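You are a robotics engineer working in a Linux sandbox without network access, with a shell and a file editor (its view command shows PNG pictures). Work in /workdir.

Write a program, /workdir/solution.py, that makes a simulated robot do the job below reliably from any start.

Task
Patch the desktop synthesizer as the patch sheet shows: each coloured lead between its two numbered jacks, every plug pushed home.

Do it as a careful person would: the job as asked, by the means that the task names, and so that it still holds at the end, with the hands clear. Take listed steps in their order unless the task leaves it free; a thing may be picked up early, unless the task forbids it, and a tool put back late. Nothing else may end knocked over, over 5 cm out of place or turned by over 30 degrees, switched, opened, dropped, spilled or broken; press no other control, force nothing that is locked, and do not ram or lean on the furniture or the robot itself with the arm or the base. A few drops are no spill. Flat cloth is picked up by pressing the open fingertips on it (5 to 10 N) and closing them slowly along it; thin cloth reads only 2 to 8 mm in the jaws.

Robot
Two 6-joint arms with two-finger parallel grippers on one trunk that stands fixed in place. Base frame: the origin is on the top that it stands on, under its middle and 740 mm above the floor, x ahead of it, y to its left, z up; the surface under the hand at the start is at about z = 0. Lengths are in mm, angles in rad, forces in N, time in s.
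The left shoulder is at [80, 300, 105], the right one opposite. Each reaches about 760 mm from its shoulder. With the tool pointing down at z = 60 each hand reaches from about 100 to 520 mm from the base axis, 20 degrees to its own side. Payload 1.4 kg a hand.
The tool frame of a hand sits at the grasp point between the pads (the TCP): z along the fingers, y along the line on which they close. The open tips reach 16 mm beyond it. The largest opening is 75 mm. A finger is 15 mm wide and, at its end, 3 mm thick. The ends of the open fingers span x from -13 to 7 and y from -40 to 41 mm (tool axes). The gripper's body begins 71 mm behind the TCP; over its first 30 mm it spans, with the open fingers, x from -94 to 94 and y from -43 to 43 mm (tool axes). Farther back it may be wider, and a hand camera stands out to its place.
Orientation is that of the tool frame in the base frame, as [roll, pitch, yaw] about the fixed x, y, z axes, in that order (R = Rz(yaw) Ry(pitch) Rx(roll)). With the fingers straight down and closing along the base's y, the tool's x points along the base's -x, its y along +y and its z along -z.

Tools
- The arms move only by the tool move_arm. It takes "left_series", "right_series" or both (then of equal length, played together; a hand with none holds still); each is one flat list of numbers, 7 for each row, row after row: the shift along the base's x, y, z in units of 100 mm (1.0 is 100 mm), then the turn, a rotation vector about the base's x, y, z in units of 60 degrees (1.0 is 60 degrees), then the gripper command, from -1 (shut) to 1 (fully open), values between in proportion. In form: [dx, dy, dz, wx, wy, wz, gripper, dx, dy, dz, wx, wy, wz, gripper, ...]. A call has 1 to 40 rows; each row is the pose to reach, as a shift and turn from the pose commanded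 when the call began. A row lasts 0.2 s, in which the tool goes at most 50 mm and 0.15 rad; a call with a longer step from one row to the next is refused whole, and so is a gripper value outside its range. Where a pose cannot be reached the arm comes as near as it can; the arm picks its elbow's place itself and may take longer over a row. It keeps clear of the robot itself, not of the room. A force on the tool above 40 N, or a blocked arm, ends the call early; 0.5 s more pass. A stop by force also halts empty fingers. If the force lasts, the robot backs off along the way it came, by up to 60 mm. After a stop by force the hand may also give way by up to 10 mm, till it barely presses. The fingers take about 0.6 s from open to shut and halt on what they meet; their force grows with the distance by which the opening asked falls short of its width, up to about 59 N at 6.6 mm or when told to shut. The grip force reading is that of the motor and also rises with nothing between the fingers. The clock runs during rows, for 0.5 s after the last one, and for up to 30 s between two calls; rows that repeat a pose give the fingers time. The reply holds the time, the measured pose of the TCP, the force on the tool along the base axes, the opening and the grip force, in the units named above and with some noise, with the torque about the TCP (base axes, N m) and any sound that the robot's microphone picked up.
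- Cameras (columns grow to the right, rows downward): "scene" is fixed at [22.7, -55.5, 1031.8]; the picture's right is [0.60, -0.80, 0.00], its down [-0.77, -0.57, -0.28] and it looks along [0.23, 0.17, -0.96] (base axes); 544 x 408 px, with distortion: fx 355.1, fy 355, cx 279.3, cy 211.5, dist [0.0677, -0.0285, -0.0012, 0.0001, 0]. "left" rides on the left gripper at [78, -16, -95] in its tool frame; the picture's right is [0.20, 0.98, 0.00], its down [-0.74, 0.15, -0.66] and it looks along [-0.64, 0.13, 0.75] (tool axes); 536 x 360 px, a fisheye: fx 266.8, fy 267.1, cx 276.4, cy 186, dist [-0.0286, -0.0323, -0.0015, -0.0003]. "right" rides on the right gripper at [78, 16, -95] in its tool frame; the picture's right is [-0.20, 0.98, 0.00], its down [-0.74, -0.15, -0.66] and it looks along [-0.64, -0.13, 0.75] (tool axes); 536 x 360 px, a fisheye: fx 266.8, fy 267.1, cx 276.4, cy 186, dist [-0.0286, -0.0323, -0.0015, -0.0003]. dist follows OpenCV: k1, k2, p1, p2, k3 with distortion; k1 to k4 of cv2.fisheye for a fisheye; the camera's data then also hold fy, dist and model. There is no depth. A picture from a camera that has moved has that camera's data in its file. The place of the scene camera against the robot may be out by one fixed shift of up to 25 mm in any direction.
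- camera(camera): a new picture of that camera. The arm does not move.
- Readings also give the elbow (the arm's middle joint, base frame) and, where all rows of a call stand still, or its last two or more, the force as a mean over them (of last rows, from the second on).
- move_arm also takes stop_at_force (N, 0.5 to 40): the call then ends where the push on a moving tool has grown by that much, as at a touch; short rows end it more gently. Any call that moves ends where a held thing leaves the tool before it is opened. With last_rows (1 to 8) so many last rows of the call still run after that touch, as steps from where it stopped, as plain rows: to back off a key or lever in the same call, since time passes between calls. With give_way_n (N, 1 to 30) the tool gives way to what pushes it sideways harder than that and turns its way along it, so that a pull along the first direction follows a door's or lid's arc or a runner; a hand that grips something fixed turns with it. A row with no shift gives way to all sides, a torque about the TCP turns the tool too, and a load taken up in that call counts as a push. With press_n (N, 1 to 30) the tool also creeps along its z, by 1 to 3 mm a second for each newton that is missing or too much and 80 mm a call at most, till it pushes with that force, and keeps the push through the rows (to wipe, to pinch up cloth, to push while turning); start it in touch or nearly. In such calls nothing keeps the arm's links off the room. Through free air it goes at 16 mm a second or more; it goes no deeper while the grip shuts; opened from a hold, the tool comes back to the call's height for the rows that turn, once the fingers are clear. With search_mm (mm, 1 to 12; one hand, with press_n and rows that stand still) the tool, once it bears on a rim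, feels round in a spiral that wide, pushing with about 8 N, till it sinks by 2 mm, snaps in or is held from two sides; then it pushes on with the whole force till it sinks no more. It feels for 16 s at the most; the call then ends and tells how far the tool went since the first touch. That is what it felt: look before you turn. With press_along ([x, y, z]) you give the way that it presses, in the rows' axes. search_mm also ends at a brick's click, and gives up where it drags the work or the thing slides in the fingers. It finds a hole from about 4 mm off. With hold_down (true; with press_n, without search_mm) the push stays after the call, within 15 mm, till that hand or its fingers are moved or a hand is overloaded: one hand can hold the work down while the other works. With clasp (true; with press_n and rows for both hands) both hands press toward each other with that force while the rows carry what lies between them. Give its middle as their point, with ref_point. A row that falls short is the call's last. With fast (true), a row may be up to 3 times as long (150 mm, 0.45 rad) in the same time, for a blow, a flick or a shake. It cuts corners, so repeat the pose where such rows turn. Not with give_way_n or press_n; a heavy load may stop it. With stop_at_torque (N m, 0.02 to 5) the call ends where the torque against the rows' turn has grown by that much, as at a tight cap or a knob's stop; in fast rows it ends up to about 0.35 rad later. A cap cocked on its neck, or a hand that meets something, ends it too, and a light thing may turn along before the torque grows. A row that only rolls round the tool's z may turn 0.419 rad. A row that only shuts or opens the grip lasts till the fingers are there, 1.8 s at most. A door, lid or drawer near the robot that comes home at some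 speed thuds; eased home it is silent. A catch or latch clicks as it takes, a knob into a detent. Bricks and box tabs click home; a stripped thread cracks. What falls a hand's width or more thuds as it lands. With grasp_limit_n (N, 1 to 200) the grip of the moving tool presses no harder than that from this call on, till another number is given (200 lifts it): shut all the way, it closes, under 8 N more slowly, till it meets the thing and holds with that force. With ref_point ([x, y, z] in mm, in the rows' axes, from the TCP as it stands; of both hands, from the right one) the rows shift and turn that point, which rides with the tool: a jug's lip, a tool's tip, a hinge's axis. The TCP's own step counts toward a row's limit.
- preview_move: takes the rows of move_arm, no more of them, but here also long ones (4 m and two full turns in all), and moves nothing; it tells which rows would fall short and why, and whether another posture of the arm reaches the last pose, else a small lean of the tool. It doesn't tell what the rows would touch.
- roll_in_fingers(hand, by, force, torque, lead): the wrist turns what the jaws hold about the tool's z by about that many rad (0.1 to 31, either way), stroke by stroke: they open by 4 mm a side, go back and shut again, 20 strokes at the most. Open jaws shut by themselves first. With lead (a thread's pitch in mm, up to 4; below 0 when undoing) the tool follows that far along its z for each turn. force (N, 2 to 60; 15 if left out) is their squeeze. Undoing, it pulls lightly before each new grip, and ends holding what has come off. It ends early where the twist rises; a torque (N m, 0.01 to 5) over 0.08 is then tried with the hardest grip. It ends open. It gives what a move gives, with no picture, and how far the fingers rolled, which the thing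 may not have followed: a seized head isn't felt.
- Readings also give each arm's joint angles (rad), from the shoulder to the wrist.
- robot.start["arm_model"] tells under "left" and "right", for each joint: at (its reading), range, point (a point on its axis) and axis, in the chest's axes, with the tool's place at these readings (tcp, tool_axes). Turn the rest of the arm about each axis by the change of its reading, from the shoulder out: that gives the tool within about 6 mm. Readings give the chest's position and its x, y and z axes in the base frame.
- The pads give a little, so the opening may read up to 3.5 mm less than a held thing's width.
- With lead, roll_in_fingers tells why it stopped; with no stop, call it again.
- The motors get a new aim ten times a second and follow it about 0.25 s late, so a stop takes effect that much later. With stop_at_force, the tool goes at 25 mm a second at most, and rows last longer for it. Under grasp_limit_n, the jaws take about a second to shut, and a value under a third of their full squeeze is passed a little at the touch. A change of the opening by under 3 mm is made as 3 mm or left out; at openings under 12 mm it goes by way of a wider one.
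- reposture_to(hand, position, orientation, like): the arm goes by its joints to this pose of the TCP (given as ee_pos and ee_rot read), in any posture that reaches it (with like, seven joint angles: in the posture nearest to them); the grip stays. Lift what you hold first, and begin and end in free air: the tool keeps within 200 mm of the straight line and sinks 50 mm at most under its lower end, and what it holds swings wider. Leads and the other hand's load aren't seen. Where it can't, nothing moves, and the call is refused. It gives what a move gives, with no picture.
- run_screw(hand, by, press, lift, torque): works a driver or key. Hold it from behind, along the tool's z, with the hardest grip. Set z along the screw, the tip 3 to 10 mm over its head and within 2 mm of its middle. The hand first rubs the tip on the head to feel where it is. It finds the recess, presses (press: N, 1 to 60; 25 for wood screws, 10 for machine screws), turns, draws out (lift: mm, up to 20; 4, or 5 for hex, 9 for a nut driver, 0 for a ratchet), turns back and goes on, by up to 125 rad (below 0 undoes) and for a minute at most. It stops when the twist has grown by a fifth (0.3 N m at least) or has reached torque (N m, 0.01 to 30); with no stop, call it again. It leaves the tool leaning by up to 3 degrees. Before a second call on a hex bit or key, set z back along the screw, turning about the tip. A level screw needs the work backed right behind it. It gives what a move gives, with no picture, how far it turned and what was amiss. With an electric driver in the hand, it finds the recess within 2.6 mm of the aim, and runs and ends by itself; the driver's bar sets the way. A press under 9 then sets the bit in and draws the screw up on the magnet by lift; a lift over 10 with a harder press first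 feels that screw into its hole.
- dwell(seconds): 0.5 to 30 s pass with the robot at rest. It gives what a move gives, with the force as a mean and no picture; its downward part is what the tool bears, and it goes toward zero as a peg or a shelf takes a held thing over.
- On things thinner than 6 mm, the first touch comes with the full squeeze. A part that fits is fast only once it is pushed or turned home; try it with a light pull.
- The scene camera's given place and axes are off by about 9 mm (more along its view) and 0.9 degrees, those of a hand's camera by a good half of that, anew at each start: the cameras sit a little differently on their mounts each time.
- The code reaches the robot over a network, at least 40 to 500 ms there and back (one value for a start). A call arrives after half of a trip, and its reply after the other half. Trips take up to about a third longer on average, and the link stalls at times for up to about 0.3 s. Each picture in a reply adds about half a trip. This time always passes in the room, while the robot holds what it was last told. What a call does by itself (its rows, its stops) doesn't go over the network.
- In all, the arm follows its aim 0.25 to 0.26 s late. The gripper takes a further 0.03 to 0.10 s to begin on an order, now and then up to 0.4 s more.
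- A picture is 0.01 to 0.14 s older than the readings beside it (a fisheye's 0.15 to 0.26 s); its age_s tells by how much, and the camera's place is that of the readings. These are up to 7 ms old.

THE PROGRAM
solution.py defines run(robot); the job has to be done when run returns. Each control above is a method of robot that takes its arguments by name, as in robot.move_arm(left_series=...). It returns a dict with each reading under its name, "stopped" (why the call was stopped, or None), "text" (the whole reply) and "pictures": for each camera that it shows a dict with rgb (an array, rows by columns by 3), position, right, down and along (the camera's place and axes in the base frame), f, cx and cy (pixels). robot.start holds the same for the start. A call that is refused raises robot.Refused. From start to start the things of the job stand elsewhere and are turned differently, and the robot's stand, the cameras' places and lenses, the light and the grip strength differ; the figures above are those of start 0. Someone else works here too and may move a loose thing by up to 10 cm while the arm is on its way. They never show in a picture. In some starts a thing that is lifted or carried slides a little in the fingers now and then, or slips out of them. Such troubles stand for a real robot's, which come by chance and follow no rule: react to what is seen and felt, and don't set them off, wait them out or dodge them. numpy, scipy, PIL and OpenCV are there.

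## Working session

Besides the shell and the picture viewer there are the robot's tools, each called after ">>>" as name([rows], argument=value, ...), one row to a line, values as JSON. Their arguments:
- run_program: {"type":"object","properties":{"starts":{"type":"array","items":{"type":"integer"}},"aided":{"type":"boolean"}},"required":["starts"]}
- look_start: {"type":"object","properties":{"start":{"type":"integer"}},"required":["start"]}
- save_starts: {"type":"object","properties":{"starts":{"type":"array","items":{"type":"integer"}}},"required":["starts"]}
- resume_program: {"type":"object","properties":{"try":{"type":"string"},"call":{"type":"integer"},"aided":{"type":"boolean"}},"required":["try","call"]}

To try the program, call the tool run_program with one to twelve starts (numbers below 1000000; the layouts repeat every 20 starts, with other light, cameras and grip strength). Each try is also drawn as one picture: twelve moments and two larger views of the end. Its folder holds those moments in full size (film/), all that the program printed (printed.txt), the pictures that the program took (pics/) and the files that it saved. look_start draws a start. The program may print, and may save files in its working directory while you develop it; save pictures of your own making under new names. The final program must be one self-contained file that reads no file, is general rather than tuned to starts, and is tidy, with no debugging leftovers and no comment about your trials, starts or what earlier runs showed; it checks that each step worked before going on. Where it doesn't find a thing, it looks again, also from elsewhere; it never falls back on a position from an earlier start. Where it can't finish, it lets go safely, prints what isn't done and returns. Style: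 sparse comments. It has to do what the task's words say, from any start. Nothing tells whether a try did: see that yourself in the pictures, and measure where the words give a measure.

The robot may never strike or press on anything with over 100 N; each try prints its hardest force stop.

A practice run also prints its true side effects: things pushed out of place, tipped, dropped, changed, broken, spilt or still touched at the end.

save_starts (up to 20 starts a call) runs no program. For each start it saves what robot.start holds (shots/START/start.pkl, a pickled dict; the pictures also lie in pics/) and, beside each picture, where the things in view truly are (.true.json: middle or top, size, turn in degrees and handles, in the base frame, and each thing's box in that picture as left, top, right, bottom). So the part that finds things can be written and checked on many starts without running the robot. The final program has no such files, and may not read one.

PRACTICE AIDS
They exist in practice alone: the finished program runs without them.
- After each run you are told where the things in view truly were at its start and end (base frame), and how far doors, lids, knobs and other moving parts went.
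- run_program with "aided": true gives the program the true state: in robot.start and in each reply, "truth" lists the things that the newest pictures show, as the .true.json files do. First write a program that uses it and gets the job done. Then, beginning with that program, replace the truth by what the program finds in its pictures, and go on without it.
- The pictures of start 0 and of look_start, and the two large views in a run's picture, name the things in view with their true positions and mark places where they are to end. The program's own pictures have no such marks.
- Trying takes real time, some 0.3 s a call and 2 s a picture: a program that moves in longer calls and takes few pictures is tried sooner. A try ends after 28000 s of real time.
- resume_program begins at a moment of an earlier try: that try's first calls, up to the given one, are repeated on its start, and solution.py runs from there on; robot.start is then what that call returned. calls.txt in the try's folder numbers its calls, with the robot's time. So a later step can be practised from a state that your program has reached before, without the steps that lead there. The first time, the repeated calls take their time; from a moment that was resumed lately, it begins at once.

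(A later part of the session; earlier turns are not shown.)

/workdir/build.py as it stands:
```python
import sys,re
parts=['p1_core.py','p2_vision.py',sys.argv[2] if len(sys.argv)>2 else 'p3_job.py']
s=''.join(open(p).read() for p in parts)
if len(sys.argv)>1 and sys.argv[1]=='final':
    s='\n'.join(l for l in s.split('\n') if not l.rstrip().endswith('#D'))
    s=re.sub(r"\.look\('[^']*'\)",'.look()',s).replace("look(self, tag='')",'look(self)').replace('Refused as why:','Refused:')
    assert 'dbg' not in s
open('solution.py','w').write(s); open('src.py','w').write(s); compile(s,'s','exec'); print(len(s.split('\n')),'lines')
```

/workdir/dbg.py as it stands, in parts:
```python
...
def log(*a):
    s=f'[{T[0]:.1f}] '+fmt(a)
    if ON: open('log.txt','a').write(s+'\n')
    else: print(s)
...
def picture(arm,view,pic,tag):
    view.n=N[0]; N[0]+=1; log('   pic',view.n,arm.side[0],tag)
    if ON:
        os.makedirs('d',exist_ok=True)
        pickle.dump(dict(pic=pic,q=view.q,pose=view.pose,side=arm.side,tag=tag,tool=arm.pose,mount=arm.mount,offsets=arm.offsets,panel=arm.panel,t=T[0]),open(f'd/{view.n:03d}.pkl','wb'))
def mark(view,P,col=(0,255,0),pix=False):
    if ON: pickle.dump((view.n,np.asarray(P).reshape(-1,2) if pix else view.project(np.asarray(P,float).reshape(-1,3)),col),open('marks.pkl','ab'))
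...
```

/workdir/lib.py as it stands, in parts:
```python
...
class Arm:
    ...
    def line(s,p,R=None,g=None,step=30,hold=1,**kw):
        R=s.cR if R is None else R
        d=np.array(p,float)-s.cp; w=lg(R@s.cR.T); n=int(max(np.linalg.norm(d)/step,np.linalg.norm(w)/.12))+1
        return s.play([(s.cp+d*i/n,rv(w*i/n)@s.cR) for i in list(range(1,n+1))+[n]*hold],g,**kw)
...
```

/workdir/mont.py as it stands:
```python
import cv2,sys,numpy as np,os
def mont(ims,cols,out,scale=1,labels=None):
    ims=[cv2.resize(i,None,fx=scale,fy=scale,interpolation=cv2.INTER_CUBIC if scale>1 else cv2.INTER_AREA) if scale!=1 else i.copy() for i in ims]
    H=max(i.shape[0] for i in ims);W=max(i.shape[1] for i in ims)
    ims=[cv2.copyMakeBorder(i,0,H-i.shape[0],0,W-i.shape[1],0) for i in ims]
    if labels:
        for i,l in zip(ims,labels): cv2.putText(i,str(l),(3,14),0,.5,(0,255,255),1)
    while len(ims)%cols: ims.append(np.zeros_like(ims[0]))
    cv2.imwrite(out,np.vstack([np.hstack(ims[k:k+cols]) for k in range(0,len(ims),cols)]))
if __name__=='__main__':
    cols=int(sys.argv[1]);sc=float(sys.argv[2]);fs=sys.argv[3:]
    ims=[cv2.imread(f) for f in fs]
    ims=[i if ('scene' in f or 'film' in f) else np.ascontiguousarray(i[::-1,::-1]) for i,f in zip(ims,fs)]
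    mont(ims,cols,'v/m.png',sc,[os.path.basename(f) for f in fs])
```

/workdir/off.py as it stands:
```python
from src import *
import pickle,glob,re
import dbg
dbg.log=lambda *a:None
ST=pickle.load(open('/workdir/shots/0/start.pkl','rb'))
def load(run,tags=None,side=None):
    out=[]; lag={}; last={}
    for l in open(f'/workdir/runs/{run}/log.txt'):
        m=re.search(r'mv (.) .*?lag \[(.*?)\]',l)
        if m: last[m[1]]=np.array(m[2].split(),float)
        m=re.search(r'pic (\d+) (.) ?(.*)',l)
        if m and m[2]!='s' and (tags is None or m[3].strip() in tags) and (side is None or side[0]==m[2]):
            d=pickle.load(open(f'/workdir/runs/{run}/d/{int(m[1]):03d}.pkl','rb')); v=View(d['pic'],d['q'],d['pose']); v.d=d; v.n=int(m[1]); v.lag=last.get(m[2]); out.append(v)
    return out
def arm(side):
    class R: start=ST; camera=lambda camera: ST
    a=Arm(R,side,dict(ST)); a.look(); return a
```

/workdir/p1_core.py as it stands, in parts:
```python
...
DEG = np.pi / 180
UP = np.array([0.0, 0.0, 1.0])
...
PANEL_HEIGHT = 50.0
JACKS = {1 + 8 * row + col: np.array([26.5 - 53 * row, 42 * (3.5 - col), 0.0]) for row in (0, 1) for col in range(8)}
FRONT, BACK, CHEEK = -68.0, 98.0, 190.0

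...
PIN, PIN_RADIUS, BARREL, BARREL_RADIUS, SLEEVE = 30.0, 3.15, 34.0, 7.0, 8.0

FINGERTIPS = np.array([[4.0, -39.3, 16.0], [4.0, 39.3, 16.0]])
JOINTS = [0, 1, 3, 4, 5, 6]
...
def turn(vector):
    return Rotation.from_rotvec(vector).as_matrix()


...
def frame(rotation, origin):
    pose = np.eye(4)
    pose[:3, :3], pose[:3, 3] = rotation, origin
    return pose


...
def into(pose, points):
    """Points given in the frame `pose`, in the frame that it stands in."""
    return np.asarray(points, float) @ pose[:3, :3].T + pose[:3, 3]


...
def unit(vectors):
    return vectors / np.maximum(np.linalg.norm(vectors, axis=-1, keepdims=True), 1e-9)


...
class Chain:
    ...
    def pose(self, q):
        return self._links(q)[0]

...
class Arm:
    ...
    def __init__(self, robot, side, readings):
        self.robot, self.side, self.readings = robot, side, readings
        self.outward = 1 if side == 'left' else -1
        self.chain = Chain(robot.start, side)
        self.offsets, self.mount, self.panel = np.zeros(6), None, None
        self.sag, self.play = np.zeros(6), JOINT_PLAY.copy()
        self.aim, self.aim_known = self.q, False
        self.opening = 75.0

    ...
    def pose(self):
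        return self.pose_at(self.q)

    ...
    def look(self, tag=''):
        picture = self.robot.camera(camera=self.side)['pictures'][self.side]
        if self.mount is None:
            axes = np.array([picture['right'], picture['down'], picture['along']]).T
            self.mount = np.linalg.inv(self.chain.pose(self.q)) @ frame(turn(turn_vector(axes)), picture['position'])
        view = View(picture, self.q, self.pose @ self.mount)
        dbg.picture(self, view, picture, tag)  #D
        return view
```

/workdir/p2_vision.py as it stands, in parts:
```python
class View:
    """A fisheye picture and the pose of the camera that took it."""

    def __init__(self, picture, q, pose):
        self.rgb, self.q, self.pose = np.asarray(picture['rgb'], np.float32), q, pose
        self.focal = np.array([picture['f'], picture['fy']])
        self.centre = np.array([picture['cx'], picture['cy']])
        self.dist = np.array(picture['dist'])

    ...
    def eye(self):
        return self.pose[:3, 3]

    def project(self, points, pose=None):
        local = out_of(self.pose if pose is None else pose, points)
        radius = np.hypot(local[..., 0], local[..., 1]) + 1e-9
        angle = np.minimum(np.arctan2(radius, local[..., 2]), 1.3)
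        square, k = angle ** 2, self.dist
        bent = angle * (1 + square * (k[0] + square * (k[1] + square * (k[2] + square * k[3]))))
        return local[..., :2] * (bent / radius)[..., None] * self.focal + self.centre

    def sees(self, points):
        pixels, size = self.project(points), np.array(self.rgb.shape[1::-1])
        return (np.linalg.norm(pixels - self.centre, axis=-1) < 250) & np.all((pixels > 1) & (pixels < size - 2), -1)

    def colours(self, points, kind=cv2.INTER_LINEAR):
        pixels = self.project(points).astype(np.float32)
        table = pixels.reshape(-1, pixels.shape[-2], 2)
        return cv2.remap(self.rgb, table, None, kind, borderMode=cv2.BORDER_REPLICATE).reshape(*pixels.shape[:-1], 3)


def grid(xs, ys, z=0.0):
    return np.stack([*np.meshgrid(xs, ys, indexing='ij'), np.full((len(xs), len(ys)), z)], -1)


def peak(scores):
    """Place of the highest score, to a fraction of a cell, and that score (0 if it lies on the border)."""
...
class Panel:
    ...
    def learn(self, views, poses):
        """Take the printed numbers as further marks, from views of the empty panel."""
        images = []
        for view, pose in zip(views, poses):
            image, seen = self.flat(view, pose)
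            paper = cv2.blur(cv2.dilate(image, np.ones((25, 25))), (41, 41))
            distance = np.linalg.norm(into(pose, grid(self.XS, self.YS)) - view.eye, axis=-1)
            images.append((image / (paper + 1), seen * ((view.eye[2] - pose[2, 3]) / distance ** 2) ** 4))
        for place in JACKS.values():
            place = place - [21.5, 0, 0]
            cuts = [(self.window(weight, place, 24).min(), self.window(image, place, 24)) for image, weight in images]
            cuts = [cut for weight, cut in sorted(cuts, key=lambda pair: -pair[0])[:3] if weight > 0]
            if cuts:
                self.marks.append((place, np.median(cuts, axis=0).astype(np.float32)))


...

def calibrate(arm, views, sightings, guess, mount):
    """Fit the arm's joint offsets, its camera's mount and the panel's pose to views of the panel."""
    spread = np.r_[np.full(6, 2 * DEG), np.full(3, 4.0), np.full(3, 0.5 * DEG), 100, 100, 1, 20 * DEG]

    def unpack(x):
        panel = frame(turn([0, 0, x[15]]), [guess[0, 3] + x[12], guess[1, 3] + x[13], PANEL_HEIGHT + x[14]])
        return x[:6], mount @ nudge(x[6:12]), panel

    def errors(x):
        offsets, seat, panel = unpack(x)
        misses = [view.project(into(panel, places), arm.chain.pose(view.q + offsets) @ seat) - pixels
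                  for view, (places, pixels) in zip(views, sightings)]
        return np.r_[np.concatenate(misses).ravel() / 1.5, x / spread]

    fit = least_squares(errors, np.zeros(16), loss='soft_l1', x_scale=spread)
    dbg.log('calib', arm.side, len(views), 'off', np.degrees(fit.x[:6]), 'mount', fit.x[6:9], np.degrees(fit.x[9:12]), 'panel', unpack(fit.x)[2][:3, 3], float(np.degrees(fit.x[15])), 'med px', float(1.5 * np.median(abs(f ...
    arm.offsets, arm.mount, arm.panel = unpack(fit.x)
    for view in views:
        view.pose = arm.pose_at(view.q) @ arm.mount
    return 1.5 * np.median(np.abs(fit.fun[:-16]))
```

View /workdir/v/m.png

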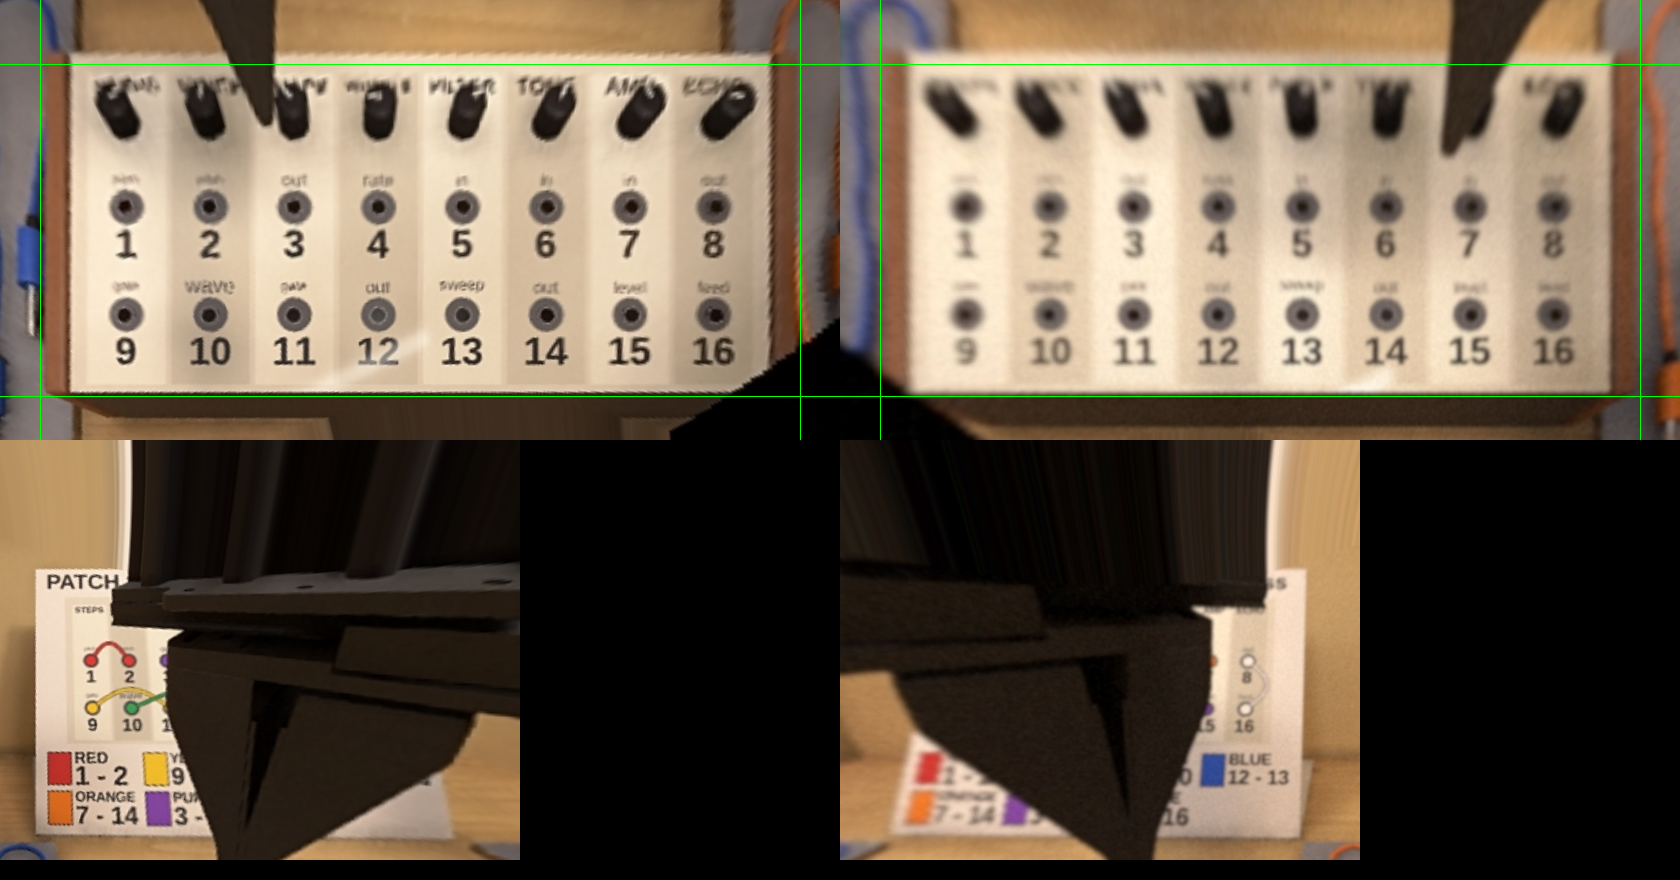

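```bash
cd /workdir; python - <<'E'
s=open('p1_core.py').read()
s=s.replace("np.array([26.5 - 53 * row, 42 * (3.5 - col), 0.0])","np.array([27 - 54 * row, 42.25 * (3.5 - col), 0.0])").replace("FRONT, BACK, CHEEK = -68.0, 98.0, 190.0","FRONT, BACK, CHEEK = -66.0, 104.0, 188.0")
s=s.replace("FINGERTIPS =","""HUES = {'red': 0, 'orange': 21, 'yellow': 47, 'green': 140, 'blue': 222, 'purple': 275}

FINGERTIPS =""")
s=s.replace("self.offsets, self.mount, self.panel = np.zeros(6), None, None","self.offsets, self.mount, self.panel, self.white = np.zeros(6), None, None, np.ones(3)")
s=s.replace("view = View(picture, self.q, self.pose @ self.mount)","view = View(picture, self.q, self.pose @ self.mount, self.white)")
open('p1_core.py','w').write(s)
s=open('p2_vision.py').read()
s=s.replace("place - [21.5, 0, 0]","place - [19, 0, 0]")
s=s.replace("""    def __init__(self, picture, q, pose):
        self.rgb, self.q, self.pose = np.asarray(picture['rgb'], np.float32), q, pose
""","""    def __init__(self, picture, q, pose, white):
        self.rgb, self.q, self.pose = (picture['rgb'] / white).astype(np.float32), q, pose
""")
s=s.replace("def calibrate(arm, views, sightings, guess, mount):","def calibrate(arm, views, sightings, guess, mount, tips=None):")
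s=s.replace("""        return np.r_[np.concatenate(misses).ravel() / 1.5, x / spread]""","""        if tips is not None:
            misses += [views[0].project(FINGERTIPS, seat) - tips] * 6
        return np.r_[np.concatenate(misses).ravel() / 1.5, x / spread]""")
s+='''def likeness(rgb, colour):
    """How well colours match the named one, from 0 to 1."""
    top, span = rgb.max(-1), np.ptp(rgb, axis=-1)
    saturation = span / (top + 8)
    if colour == 'white':
        return np.clip((0.3 - saturation) / 0.12, 0, 1) * np.clip((top - 50) / 40, 0, 1)
    red, green, blue = np.moveaxis(rgb, -1, 0)
    hue = np.arctan2(np.sqrt(3) * (green - blue), 2 * red - green - blue) / DEG
    warm = HUES[colour] < 60
    off = np.abs((hue - HUES[colour] + 180) % 360 - 180) / (9 if warm else 22)
    return np.clip(2 - off, 0, 1) * np.clip((saturation - (0.4 if warm else 0.25)) / 0.15, 0, 1)


def read_sheet(view, panel):
    """The patch drawn on the sheet that leans behind the synthesizer, as {colour: jacks}, or None."""
    plane = panel @ frame(turn([0, -70 * DEG, 0]), [BACK + 106, 0, -45])
    points = into(plane, grid(np.arange(20.0, 330), np.arange(-300.0, 300)))
    image = view.colours(points, cv2.INTER_CUBIC)
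    radius = np.hypot(*np.meshgrid(np.arange(-10, 11), np.arange(-10, 11)))
    dots = [cv2.GaussianBlur(1 - np.float32(dark), (0, 0), 1.2) for dark in (radius < 7.5, abs(radius - 6.5) < 1)]
    scores = np.pad(np.max([cv2.matchTemplate(image.min(-1), dot, cv2.TM_CCOEFF_NORMED) for dot in dots], 0), 10)
    scores *= view.sees(points)
    wide, layout, best = ndimage.maximum_filter(np.clip(scores, 0, 0.75), 5), np.array(list(JACKS.values())), 0
    for lean in np.arange(-4, 5, 2) * DEG:
        for across in np.arange(0.76, 1.05, 0.02):
            for along in across * np.array([0.9, 1.0, 1.1]):
                places = np.rint((layout * [along, across, 0]) @ turn([0, 0, lean]).T).astype(int)[:, :2]
                total = sum(np.roll(wide, (-x, -y), (0, 1)) for x, y in places)[45:-45, 175:-175]
                if total.max() > best:
                    best, cells = total.max(), places + np.unravel_index(np.argmax(total), total.shape) + [45, 175]
    patch = {}
    for jack, (i, j) in zip(JACKS, cells):
        (di, dj), score = peak(scores[i - 6:i + 7, j - 6:j + 7])
        i, j = int(round(i - 6 + di)), int(round(j - 6 + dj))
        fill = image[i - 2:i + 3, j - 2:j + 3].mean((0, 1))
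        paper = np.percentile(image[i - 16:i + 17, j - 16:j + 17], 80, axis=(0, 1))
        fill = 200 * fill / paper
        names = {colour: likeness(fill, colour) for colour in HUES} | {'white': fill.min() > 165}
        dbg.mark(view, points[i, j]); dbg.log('   dot', jack, float(score), fill, max(names, key=names.get), float(max(names.values())))  #D
        if score < 0.45:
            return None
        if max(names.values()) > 0.3:
            patch.setdefault(max(names, key=names.get), []).append(jack)
    return patch if patch and all(len(jacks) == 2 for jacks in patch.values()) else None


class Plug:
    """A plug's pose: the middle of the barrel's front face and the direction of the pin."""

    def __init__(self, front, axis, score=0.0):
        self.front, self.axis, self.score = np.asarray(front, float), np.asarray(axis, float), score

    def at(self, distance):
        return self.front + np.multiply.outer(distance, self.axis)

    def moved(self, pose):
        return Plug(into(pose, self.front), pose[:3, :3] @ self.axis, self.score)


def outline_pieces(held):
    """Stretches of a plug's outline: weight, places along the axis, radius, angles round it, end it belongs to."""
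    ones, pieces = np.ones(4), []
    for side in (0, np.pi):
        pieces += [(1.0, np.linspace(-11, -1.5, 4), BARREL_RADIUS, side * ones, 0),
                   (0.5, np.linspace(7, 16, 4), PIN_RADIUS, side * ones, 0),
                   (0.5, np.linspace(18, 27, 4), PIN_RADIUS, side * ones, 0),
                   (0.8, 0 * ones, BARREL_RADIUS, np.abs(side - np.linspace(25, 55, 4) * DEG), 1)]
        if not held:
            pieces += [(1.0, np.linspace(-31, -15, 4), BARREL_RADIUS, side * ones, 0)]
    pieces += [(1.0, PIN * ones, 2.2, np.linspace(50, 130, 4) * DEG, 1)]
    if not held:
        pieces += [(1.0, -BARREL * ones, BARREL_RADIUS, np.linspace(45, 135, 4) * DEG, -1)]
    return [np.array(column) for column in zip(*pieces)]


def plug_scores(view, fronts, axes, colour, held, blur):
    """How strongly the picture shows the outline and the colour of a plug at each of these poses."""
    weights, along, radii, angles, ends = outline_pieces(held)
    fronts, axes, ends = fronts[:, None, None], axes[:, None, None], ends[:, None, None]
    spine = fronts + along[..., None] * axes
    rays = spine - view.eye
    across = unit(np.cross(axes, rays))
    bulge = -np.sign(np.sum(rays * axes, -1, keepdims=True)) * ends * np.cross(across, axes)
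    radial = np.cos(angles)[..., None] * across + np.sin(angles)[..., None] * bulge
    points = spine + radii[:, None, None] * radial
    step = np.where(ends == 0, radial, 1.3 * ends * axes) * blur * np.linalg.norm(rays, axis=-1, keepdims=True)
    contrast = np.linalg.norm((view.colours(points - step) - view.colours(points + step)).mean(2), axis=-1)
    edges = np.log1p(contrast / 15) @ weights / weights.sum()
    spots = np.array([-3, -6, -9, -12] if held else [-5, -13, -21, -29])[:, None] * axes[:, 0] + fronts[:, 0]
    paint = view.colours(np.concatenate([spots + 3 * across[:, 0], spots - 3 * across[:, 0]], 1))
    score = edges + 0.5 * likeness(paint, colour).mean(1)
    if not held:
        sleeve = view.colours(fronts[:, 0] - (BARREL + np.array([4.0, 5.5, 7.0]))[:, None] * axes[:, 0])
        score += 0.5 * np.clip(1.3 - 2 * sleeve.max(-1).min(1) / (paint.max(-1).mean(1) + 1), 0, 1)
    if len(fronts) == 1: dbg.mark(view, points, (0, 255, 0))  #D
    return score


def fit_plug(views, guess, sideways, spread, colour, held=False):
    """The plug pose near `guess` that the views show best.

    `spread` is the doubt in it: along the axis, along `sideways`, across both, then in turns about those two.
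    """
    sideways = unit(sideways - (sideways @ guess.axis) * guess.axis)
    basis = np.array([guess.axis, sideways, np.cross(guess.axis, sideways)])
    random, mean, scatter = np.random.default_rng(0), np.zeros(5), np.eye(5)

    def judge(samples, blur):
        changes = samples * spread
        axes = unit(guess.axis + np.tan(changes[:, 3:4]) * -basis[2] + np.tan(changes[:, 4:5]) * basis[1])
        fronts = guess.at(-BARREL / 2) + changes[:, :3] @ basis + BARREL / 2 * axes
        scores = np.mean([plug_scores(view, fronts, axes, colour, held, blur / view.focal[0]) for view in views], 0)
        return fronts, axes, scores

    for count, blur in ((900, 3.5), (400, 3), (300, 2.5), (250, 2), (200, 1.6), (200, 1.3), (200, 1.2), (200, 1.2)):
        samples = random.multivariate_normal(mean, scatter, count).clip(-3.5, 3.5)
        merit = judge(samples, blur)[2] - 0.012 * np.sum(samples ** 2, 1)
        elite = samples[np.argsort(-merit)[:25]]
        mean, scatter = elite[:12].mean(0), 1.5 * np.cov(elite.T) + 0.1 * scatter
    fronts, axes, scores = judge(mean[None], 1.3)
    return Plug(fronts[0], axes[0], scores[0])


def spot_plugs(view, colour, height, allowed):
    """Rough poses of plugs of this colour that seem to lie with their axes at `height`, best first."""
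    ahead = view.pose[:3, 2] * [1, 1, 0]
    middle = np.r_[(view.eye + 60 * ahead)[:2], height]
    steps = np.arange(-270.0, 270, 1.5)
    points = middle + grid(steps, steps)
    image, size = view.colours(points), (len(steps), len(steps))
    usable = np.float32(view.sees(points) & allowed(points) & (np.linalg.norm(points - middle, axis=-1) < 250))
    found = []
    for degrees in range(0, 180, 12):
        warp = cv2.getRotationMatrix2D((size[0] / 2, size[1] / 2), degrees, 1)
        turned = cv2.warpAffine(image, warp, size)
        strips, spots = cv2.blur(turned, (17, 2)), cv2.blur(turned, (3, 3)).max(-1)
        left, right = np.roll(strips, 2, 0), np.roll(strips, -2, 0)
        body = (left + strips + right) / 3
        flanks = np.minimum(*[np.linalg.norm(body - np.roll(strips, by, 0), axis=-1) for by in (8, -8)])
        bright = body.max(-1) + 20
        match = np.minimum(*[cv2.blur(np.roll(likeness(turned, colour), by, 0), (19, 2)) for by in (2, -2)])
        match *= np.clip(flanks / bright / 0.3, 0, 1) * cv2.warpAffine(usable, warp, size)
        back = cv2.invertAffineTransform(warp)
        for way in (1, -1):
            sleeve = np.min([np.roll(spots, way * by, 1) for by in (13, 14, 15, 16)], 0)
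            scores = match * (0.4 + 0.6 * np.clip(1.3 - 2 * sleeve / bright, 0, 1))
            for row, column in np.argwhere((scores > 0.25) & (scores == ndimage.maximum_filter(scores, 15))):
                (j, i), (dj, di) = back @ [column, row, 1], way * back[:, 0]
                centre, axis = middle + [steps[0] + 1.5 * i, steps[0] + 1.5 * j, 0], np.array([di, dj, 0])
                found.append(Plug(centre + BARREL / 2 * axis, axis, scores[row, column]))
    plugs = []
    for plug in sorted(found, key=lambda plug: -plug.score):
        if all(np.linalg.norm(plug.at(-17) - other.at(-17)) > 16 for other in plugs):
            plugs.append(plug)
    return plugs[:5]


'''
open('p2_vision.py','w').write(s)
s=open('off.py').read().replace("v=View(d['pic'],d['q'],d['pose'])","v=View(d['pic'],d['q'],d['pose'],d.get('white',np.ones(3)))"); open('off.py','w').write(s)
s=open('dbg.py').read().replace("panel=arm.panel,","panel=arm.panel,white=arm.white,"); open('dbg.py','w').write(s)
E
python build.py dev t1.py; cat > a5.py <<'E'
from off import *
from mont import mont
import time,colorsys
np.set_printoptions(precision=1,suppress=True,linewidth=220)
ims=[]
for s in (0,2,3,8,10,13):
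  for side in ('left','right'):
    C=load(f'012_start{s}',('cal',),side); cols=[]
    for v in C:
        c=v.colours(into(v.d['panel'],grid(np.arange(-55,50,3.),np.arange(-160,160,3.)))).reshape(-1,3); cols.append(np.median(c[c.sum(1)>np.median(c.sum(1))],0))
    w=np.median(cols,0); wb=w/w.mean()
    v=load(f'012_start{s}',('mat',),side)[0]; v.rgb=(v.rgb/wb).astype(np.float32); im=cv2.resize(np.clip(v.rgb,0,255)[:,:,::-1].astype(np.uint8),None,fx=1,fy=1); o=[]
    for col in (('red','yellow','green','blue') if side=='left' else ('orange','purple','white')):
        t=time.time(); c=spot_plugs(v,col,15,lambda P:P[...,0]<520); t1=time.time()
        for p in c:
            f=fit_plug([v],p,np.cross(UP,p.axis),np.array([4,3,5,4*DEG,7*DEG]),col)
            m=v.colours(f.at(np.array([-8,-17,-26.]))+[0,3,0]).mean(0); h=colorsys.rgb_to_hsv(*m)
            o.append(f'{col[:3]} {p.score:.1f}/{f.score:.1f} z{f.at(-6)[2]:.0f} h{h[0]*360:.0f} s{h[1]:.2f}')
            a,b=v.project(f.at(np.array([30,-34.]))); cv2.line(im,tuple(a.astype(int)),tuple(b.astype(int)),(0,255,0) if f.score>1.8 else (0,0,255))
    print(s,side,w.round(),'|'.join(o)); ims.append(np.ascontiguousarray(im[::-1,::-1]))
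print(t1-t,time.time()-t1)
mont(ims,3,'v/m.png')
E
python a5.py
```

```text
672 lines
0 left [255. 254. 229.] red 1.0/2.6 z9 h2 s0.74|red 0.9/2.6 z7 h2 s0.77|red 0.3/1.6 z23 h351 s0.15|red 0.3/1.4 z13 h0 s0.70|yel 1.0/3.1 z9 h40 s0.82|yel 1.0/2.9 z7 h41 s0.84|yel 0.3/1.7 z14 h37 s0.63|yel 0.3/1.6 z25 h33 s0.47|yel 0.3/1.4 z7 h37 s0.68|gre 0.9/2.6 z7 h135 s0.58|gre 0.9/2.4 z10 h132 s0.56|blu 0.9/2.7 z8 h228 s0.69|blu 0.9/2.7 z7 h227 s0.68|blu 0.3/1.8 z23 h236 s0.33
0 right [255. 254. 226.] ora 1.0/2.7 z7 h24 s0.72|ora 0.9/2.8 z7 h22 s0.79|ora 0.4/1.4 z15 h17 s0.53|ora 0.4/1.4 z16 h23 s0.47|ora 0.4/1.5 z19 h16 s0.50|pur 0.9/2.3 z5 h277 s0.55|pur 0.9/2.4 z6 h277 s0.58|pur 0.3/1.4 z11 h282 s0.35|pur 0.3/1.2 z10 h279 s0.50|pur 0.3/1.1 z16 h282 s0.48|whi 1.0/3.3 z4 h353 s0.14|whi 1.0/3.0 z3 h353 s0.14|whi 0.9/2.0 z17 h351 s0.13|whi 0.9/2.3 z22 h341 s0.12|whi 0.9/2.1 z18 h346 s0.03
2 left [240. 210. 181.] red 1.0/2.6 z10 h0 s0.68|red 0.9/2.4 z9 h2 s0.76|red 0.3/1.2 z13 h354 s0.43|yel 1.0/2.7 z10 h44 s0.83|yel 0.9/2.6 z6 h44 s0.84|yel 0.3/1.7 z12 h44 s0.65|yel 0.3/1.4 z12 h43 s0.76|yel 0.3/1.4 z9 h41 s0.57|gre 0.9/2.3 z6 h137 s0.62|gre 0.9/1.8 z10 h137 s0.61|gre 0.3/1.1 z8 h158 s0.20|blu 1.0/2.0 z12 h226 s0.71|blu 0.9/2.5 z7 h226 s0.74|blu 0.5/1.4 z12 h239 s0.21|blu 0.4/1.6 z21 h228 s0.60|blu 0.3/1.3 z10 h232 s0.28
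2 right [220. 192. 164.] ora 1.0/2.3 z12 h25 s0.71|ora 1.0/2.6 z6 h26 s0.79|ora 0.4/1.3 z20 h25 s0.65|ora 0.4/1.4 z10 h26 s0.72|ora 0.4/1.5 z11 h27 s0.66|pur 1.0/2.2 z6 h265 s0.60|pur 0.9/2.2 z5 h267 s0.59|pur 0.3/1.0 z7 h268 s0.59|pur 0.3/1.0 z10 h266 s0.31|pur 0.3/1.2 z18 h269 s0.57|whi 1.0/3.1 z5 h257 s0.06|whi 1.0/2.8 z5 h268 s0.06|whi 1.0/2.1 z16 h202 s0.03|whi 0.9/2.0 z16 h28 s0.09|whi 0.9/1.9 z16 h13 s0.04
3 left [227. 208. 179.] red 1.0/2.5 z9 h1 s0.69|red 1.0/2.6 z8 h2 s0.75|red 0.3/1.6 z22 h286 s0.08|yel 1.0/2.9 z4 h45 s0.81|yel 1.0/2.8 z5 h45 s0.85|yel 0.3/1.9 z15 h45 s0.60|yel 0.3/1.2 z14 h43 s0.63|yel 0.3/1.5 z21 h43 s0.37|gre 1.0/2.5 z9 h139 s0.65|gre 0.9/2.3 z12 h139 s0.64|blu 1.0/2.6 z7 h226 s0.74|blu 1.0/2.6 z5 h226 s0.75|blu 0.5/1.5 z19 h227 s0.47|blu 0.4/1.7 z19 h226 s0.65|blu 0.3/1.6 z12 h229 s0.36
3 right [236. 215. 188.] ora 1.0/2.2 z13 h23 s0.72|ora 0.9/2.5 z6 h24 s0.76|ora 0.5/1.3 z17 h23 s0.67|ora 0.5/1.1 z22 h23 s0.71|ora 0.4/1.1 z14 h19 s0.45|pur 0.9/2.1 z10 h268 s0.58|pur 0.9/2.2 z6 h269 s0.60|pur 0.3/1.3 z5 h247 s0.08|whi 1.0/3.0 z7 h320 s0.04|whi 0.9/2.4 z31 h32 s0.03|whi 0.9/2.8 z8 h304 s0.04|whi 0.9/2.1 z22 h288 s0.05|whi 0.9/2.0 z19 h272 s0.01
8 left [234. 212. 181.] red 1.0/2.3 z10 h2 s0.73|red 1.0/2.5 z11 h2 s0.76|red 0.3/1.5 z20 h269 s0.09|yel 1.0/2.7 z6 h46 s0.85|yel 1.0/2.7 z8 h45 s0.83|yel 0.3/1.5 z16 h46 s0.74|yel 0.3/1.8 z14 h45 s0.59|yel 0.3/1.3 z16 h42 s0.60|gre 0.9/2.2 z10 h137 s0.63|gre 0.9/2.4 z6 h138 s0.64|gre 0.3/1.2 z9 h157 s0.24|blu 1.0/2.4 z7 h226 s0.73|blu 1.0/2.6 z7 h226 s0.73|blu 0.4/1.6 z16 h228 s0.48|blu 0.3/1.7 z22 h227 s0.60|blu 0.3/1.3 z11 h231 s0.28
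8 right [220. 199. 164.] ora 1.0/2.3 z7 h23 s0.75|ora 0.9/2.5 z6 h24 s0.77|ora 0.5/1.2 z15 h25 s0.67|ora 0.5/1.3 z25 h19 s0.41|ora 0.4/1.2 z20 h26 s0.69|pur 0.9/2.1 z6 h267 s0.58|pur 0.9/2.2 z5 h267 s0.62|pur 0.4/1.3 z16 h265 s0.49|pur 0.3/1.0 z12 h270 s0.52|pur 0.3/1.1 z18 h267 s0.45|whi 1.0/2.9 z6 h272 s0.05|whi 0.9/2.7 z7 h273 s0.05|whi 0.9/2.1 z21 h253 s0.08|whi 0.9/1.9 z19 h217 s0.01|whi 0.9/2.0 z17 h223 s0.01
10 left [231. 202. 174.] red 1.0/2.6 z9 h1 s0.71|red 1.0/2.5 z8 h1 s0.74|red 0.3/1.6 z18 h254 s0.12|yel 1.0/2.7 z7 h46 s0.82|yel 1.0/2.7 z6 h46 s0.85|yel 0.3/1.7 z8 h46 s0.64|yel 0.3/1.7 z26 h43 s0.45|yel 0.3/1.5 z18 h340 s0.24|gre 0.9/2.4 z6 h140 s0.64|gre 0.9/2.2 z6 h140 s0.63|gre 0.3/1.3 z15 h171 s0.20|blu 1.0/2.1 z12 h226 s0.73|blu 1.0/2.5 z6 h226 s0.75|blu 0.4/1.6 z10 h227 s0.71|blu 0.4/1.6 z12 h226 s0.71|blu 0.3/1.5 z10 h229 s0.37
10 right [230. 210. 182.] ora 1.0/2.3 z14 h24 s0.72|ora 1.0/2.7 z8 h25 s0.77|ora 0.4/1.5 z18 h26 s0.64|ora 0.4/1.2 z17 h18 s0.41|ora 0.4/1.1 z16 h23 s0.62|pur 1.0/2.3 z7 h266 s0.58|pur 0.9/2.4 z5 h266 s0.60|pur 0.3/1.0 z16 h269 s0.55|pur 0.3/1.0 z11 h263 s0.28|pur 0.3/1.4 z5 h242 s0.12|whi 1.0/1.8 z18 h26 s0.07|whi 1.0/3.1 z5 h269 s0.05|whi 1.0/2.8 z6 h282 s0.04|whi 1.0/2.1 z17 h22 s0.04|whi 1.0/2.1 z29 h20 s0.05
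13 left [204. 182. 158.] red 1.0/2.5 z10 h1 s0.70|red 0.9/2.4 z8 h2 s0.75|yel 1.0/2.7 z10 h45 s0.81|yel 0.9/2.5 z8 h45 s0.84|yel 0.3/1.6 z9 h45 s0.61|yel 0.3/1.4 z12 h45 s0.69|gre 0.9/2.0 z9 h141 s0.61|gre 0.9/2.2 z7 h139 s0.63|gre 0.3/1.2 z11 h163 s0.22|blu 1.0/2.2 z8 h226 s0.75|blu 0.9/2.5 z8 h226 s0.76|blu 0.5/1.5 z15 h228 s0.68|blu 0.5/1.2 z20 h228 s0.56|blu 0.3/1.6 z13 h230 s0.36
13 right [233. 212. 187.] ora 1.0/2.4 z14 h24 s0.70|ora 1.0/2.8 z6 h24 s0.74|ora 0.5/1.5 z12 h26 s0.70|ora 0.5/1.5 z17 h26 s0.41|ora 0.4/1.1 z19 h24 s0.66|pur 1.0/2.4 z7 h262 s0.59|pur 0.9/2.4 z5 h263 s0.60|pur 0.3/1.2 z8 h243 s0.11|whi 1.0/2.0 z27 h284 s0.01|whi 1.0/3.2 z7 h246 s0.08|whi 1.0/2.9 z5 h254 s0.07|whi 1.0/2.2 z16 h205 s0.03|whi 0.9/2.1 z18 h29 s0.08
1.9392950534820557 0.27139735221862793
```

View /workdir/v/m.png

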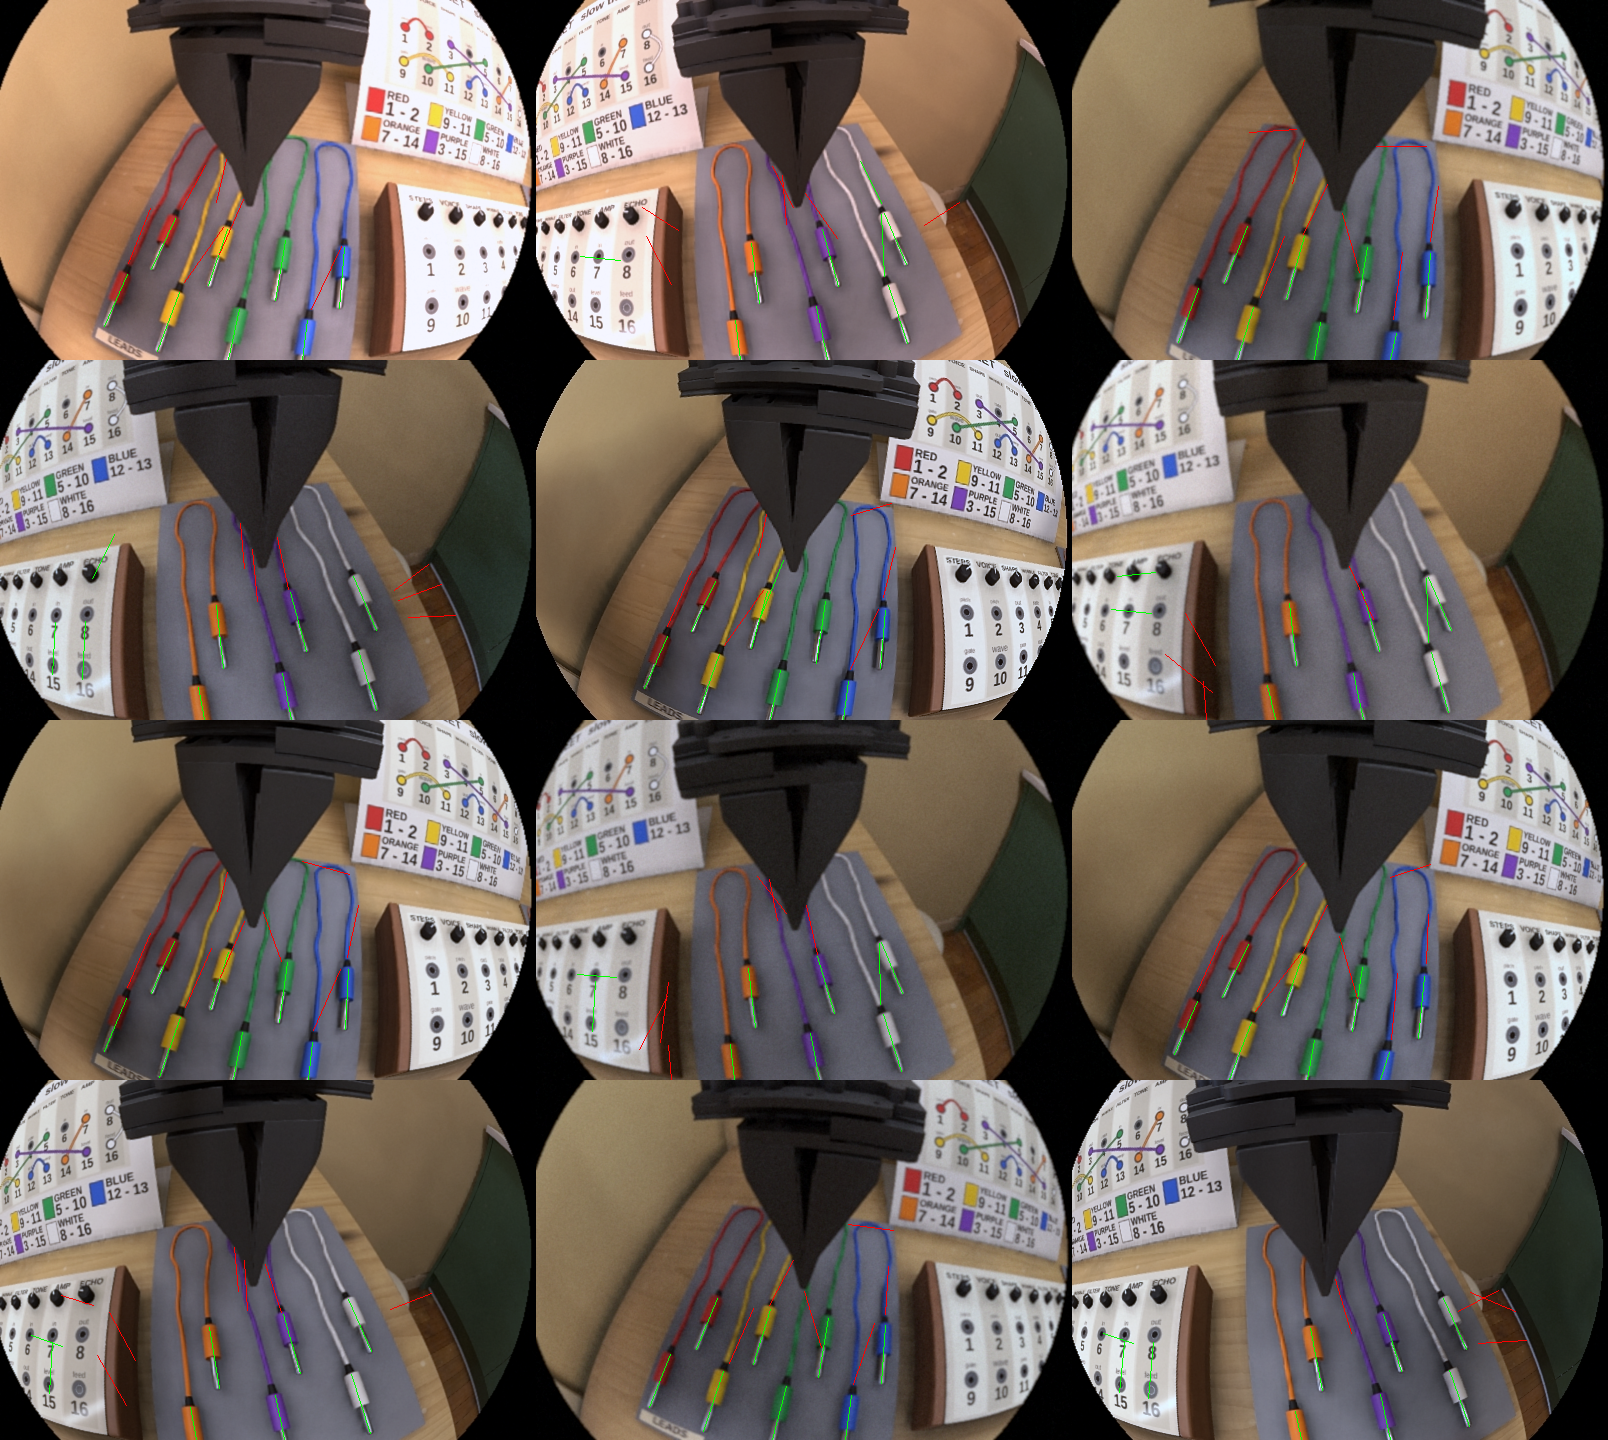

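```bash
cd /workdir; cat > a6.py <<'E'
from off import *
import src
from mont import mont
np.set_printoptions(precision=1,suppress=True,linewidth=220)
ims=[]
for s in (0,3,8,10):
  for side,col in (('left','yellow'),('right','white')):
    V=load(f'012_start{s}',('mat',),side)
    for v in V: v.rgb=(v.rgb/np.array([1.11,1.02,.87])).astype(np.float32)
    c=[fit_plug(V[:1],p,np.cross(UP,p.axis),np.array([4,3,5,4*DEG,7*DEG]),col) for p in spot_plugs(V[0],col,15,lambda P:P[...,0]<520)]
    c=sorted(c,key=lambda p:-p.score)[:2]
    for p in c:
        f=fit_plug(V,Plug(V[0].eye+(p.front-V[0].eye)*(V[0].eye[2]-15)/(V[0].eye[2]-p.front[2]),unit(p.axis*[1,1,0])),np.cross(UP,p.axis),np.array([4,3,5,1*DEG,4*DEG]),col)
        print(s,col,p.at(-6),f.at(-6),f.axis*57,round(f.score,1))
    v=V[1]; u=unit(np.cross(f.axis,f.front-v.eye))
    P=f.at(np.arange(-50,40,.2))[:,None]+np.arange(-15,15,.2)[None,:,None]*u
    im=np.clip(v.colours(P,cv2.INTER_CUBIC),0,255)[:,:,::-1].astype(np.uint8).copy()
    for a in (-42,-34,0,30): cv2.line(im,(0,int((a+50)*5)),(30,int((a+50)*5)),(0,255,0))
    for a in (-7,7): cv2.line(im,(int((a+15)*5),150),(int((a+15)*5),170),(0,255,0))
    ims.append(im)
mont(ims,8,'v/m.png')
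E
python a6.py
```

```text
0 yellow [252.1 419.1   7.6] [251.8 416.1  15.8] [-57.    2.2   0.1] 2.9
0 yellow [330.1 390.6   7.7] [329.4 389.3  12.2] [-57.    0.5  -0.1] 2.7
0 white [ 247.2 -328.7    4.1] [ 247.8 -323.8   15.8] [-57.    0.1  -0.1] 2.9
0 white [ 326.6 -355.2    4.5] [ 323.1 -348.9   17.5] [-57.   -0.8   0.5] 2.9
3 yellow [201.5 319.1   4.2] [201.  314.5  14.9] [-57.    1.9   0.1] 2.5
3 yellow [279.4 290.7   5.9] [279.8 288.6  13.5] [-57.   -0.1  -0.5] 2.7
3 white [ 214.4 -435.7    7.3] [ 214.8 -432.2   15.9] [-57.   -0.   -0.2] 2.7
3 white [ 292.6 -464.3    8.5] [ 293.  -461.    13.2] [-57.    1.4   0.4] 2.4
8 yellow [274.1 346.5   6.2] [273.5 344.4  14.7] [-57.    1.2   0.5] 2.6
8 yellow [195.2 372.5   8. ] [195.6 369.7  15.8] [-57.    1.7   0.1] 2.4
8 white [ 200.4 -383.6    6.1] [ 200.  -378.8   16.7] [-57.   -0.7  -0.2] 2.6
8 white [ 278.5 -410.     7.6] [ 276.2 -404.7   17.8] [-57.    0.2   0.8] 2.5
10 yellow [222.9 270.5   6.5] [222.4 267.   15.8] [-56.9   2.7   0.3] 2.5
10 yellow [300.9 242.8   5.4] [300.8 240.1  13. ] [-57.    0.7   0. ] 2.6
10 white [ 215.2 -481.8    5.1] [ 215.1 -477.4   14.6] [-57.   -0.4   0.1] 2.8
10 white [ 294.4 -508.2    6.4] [ 292.5 -502.9   16.3] [-57.   -0.9   0.5] 2.8
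```

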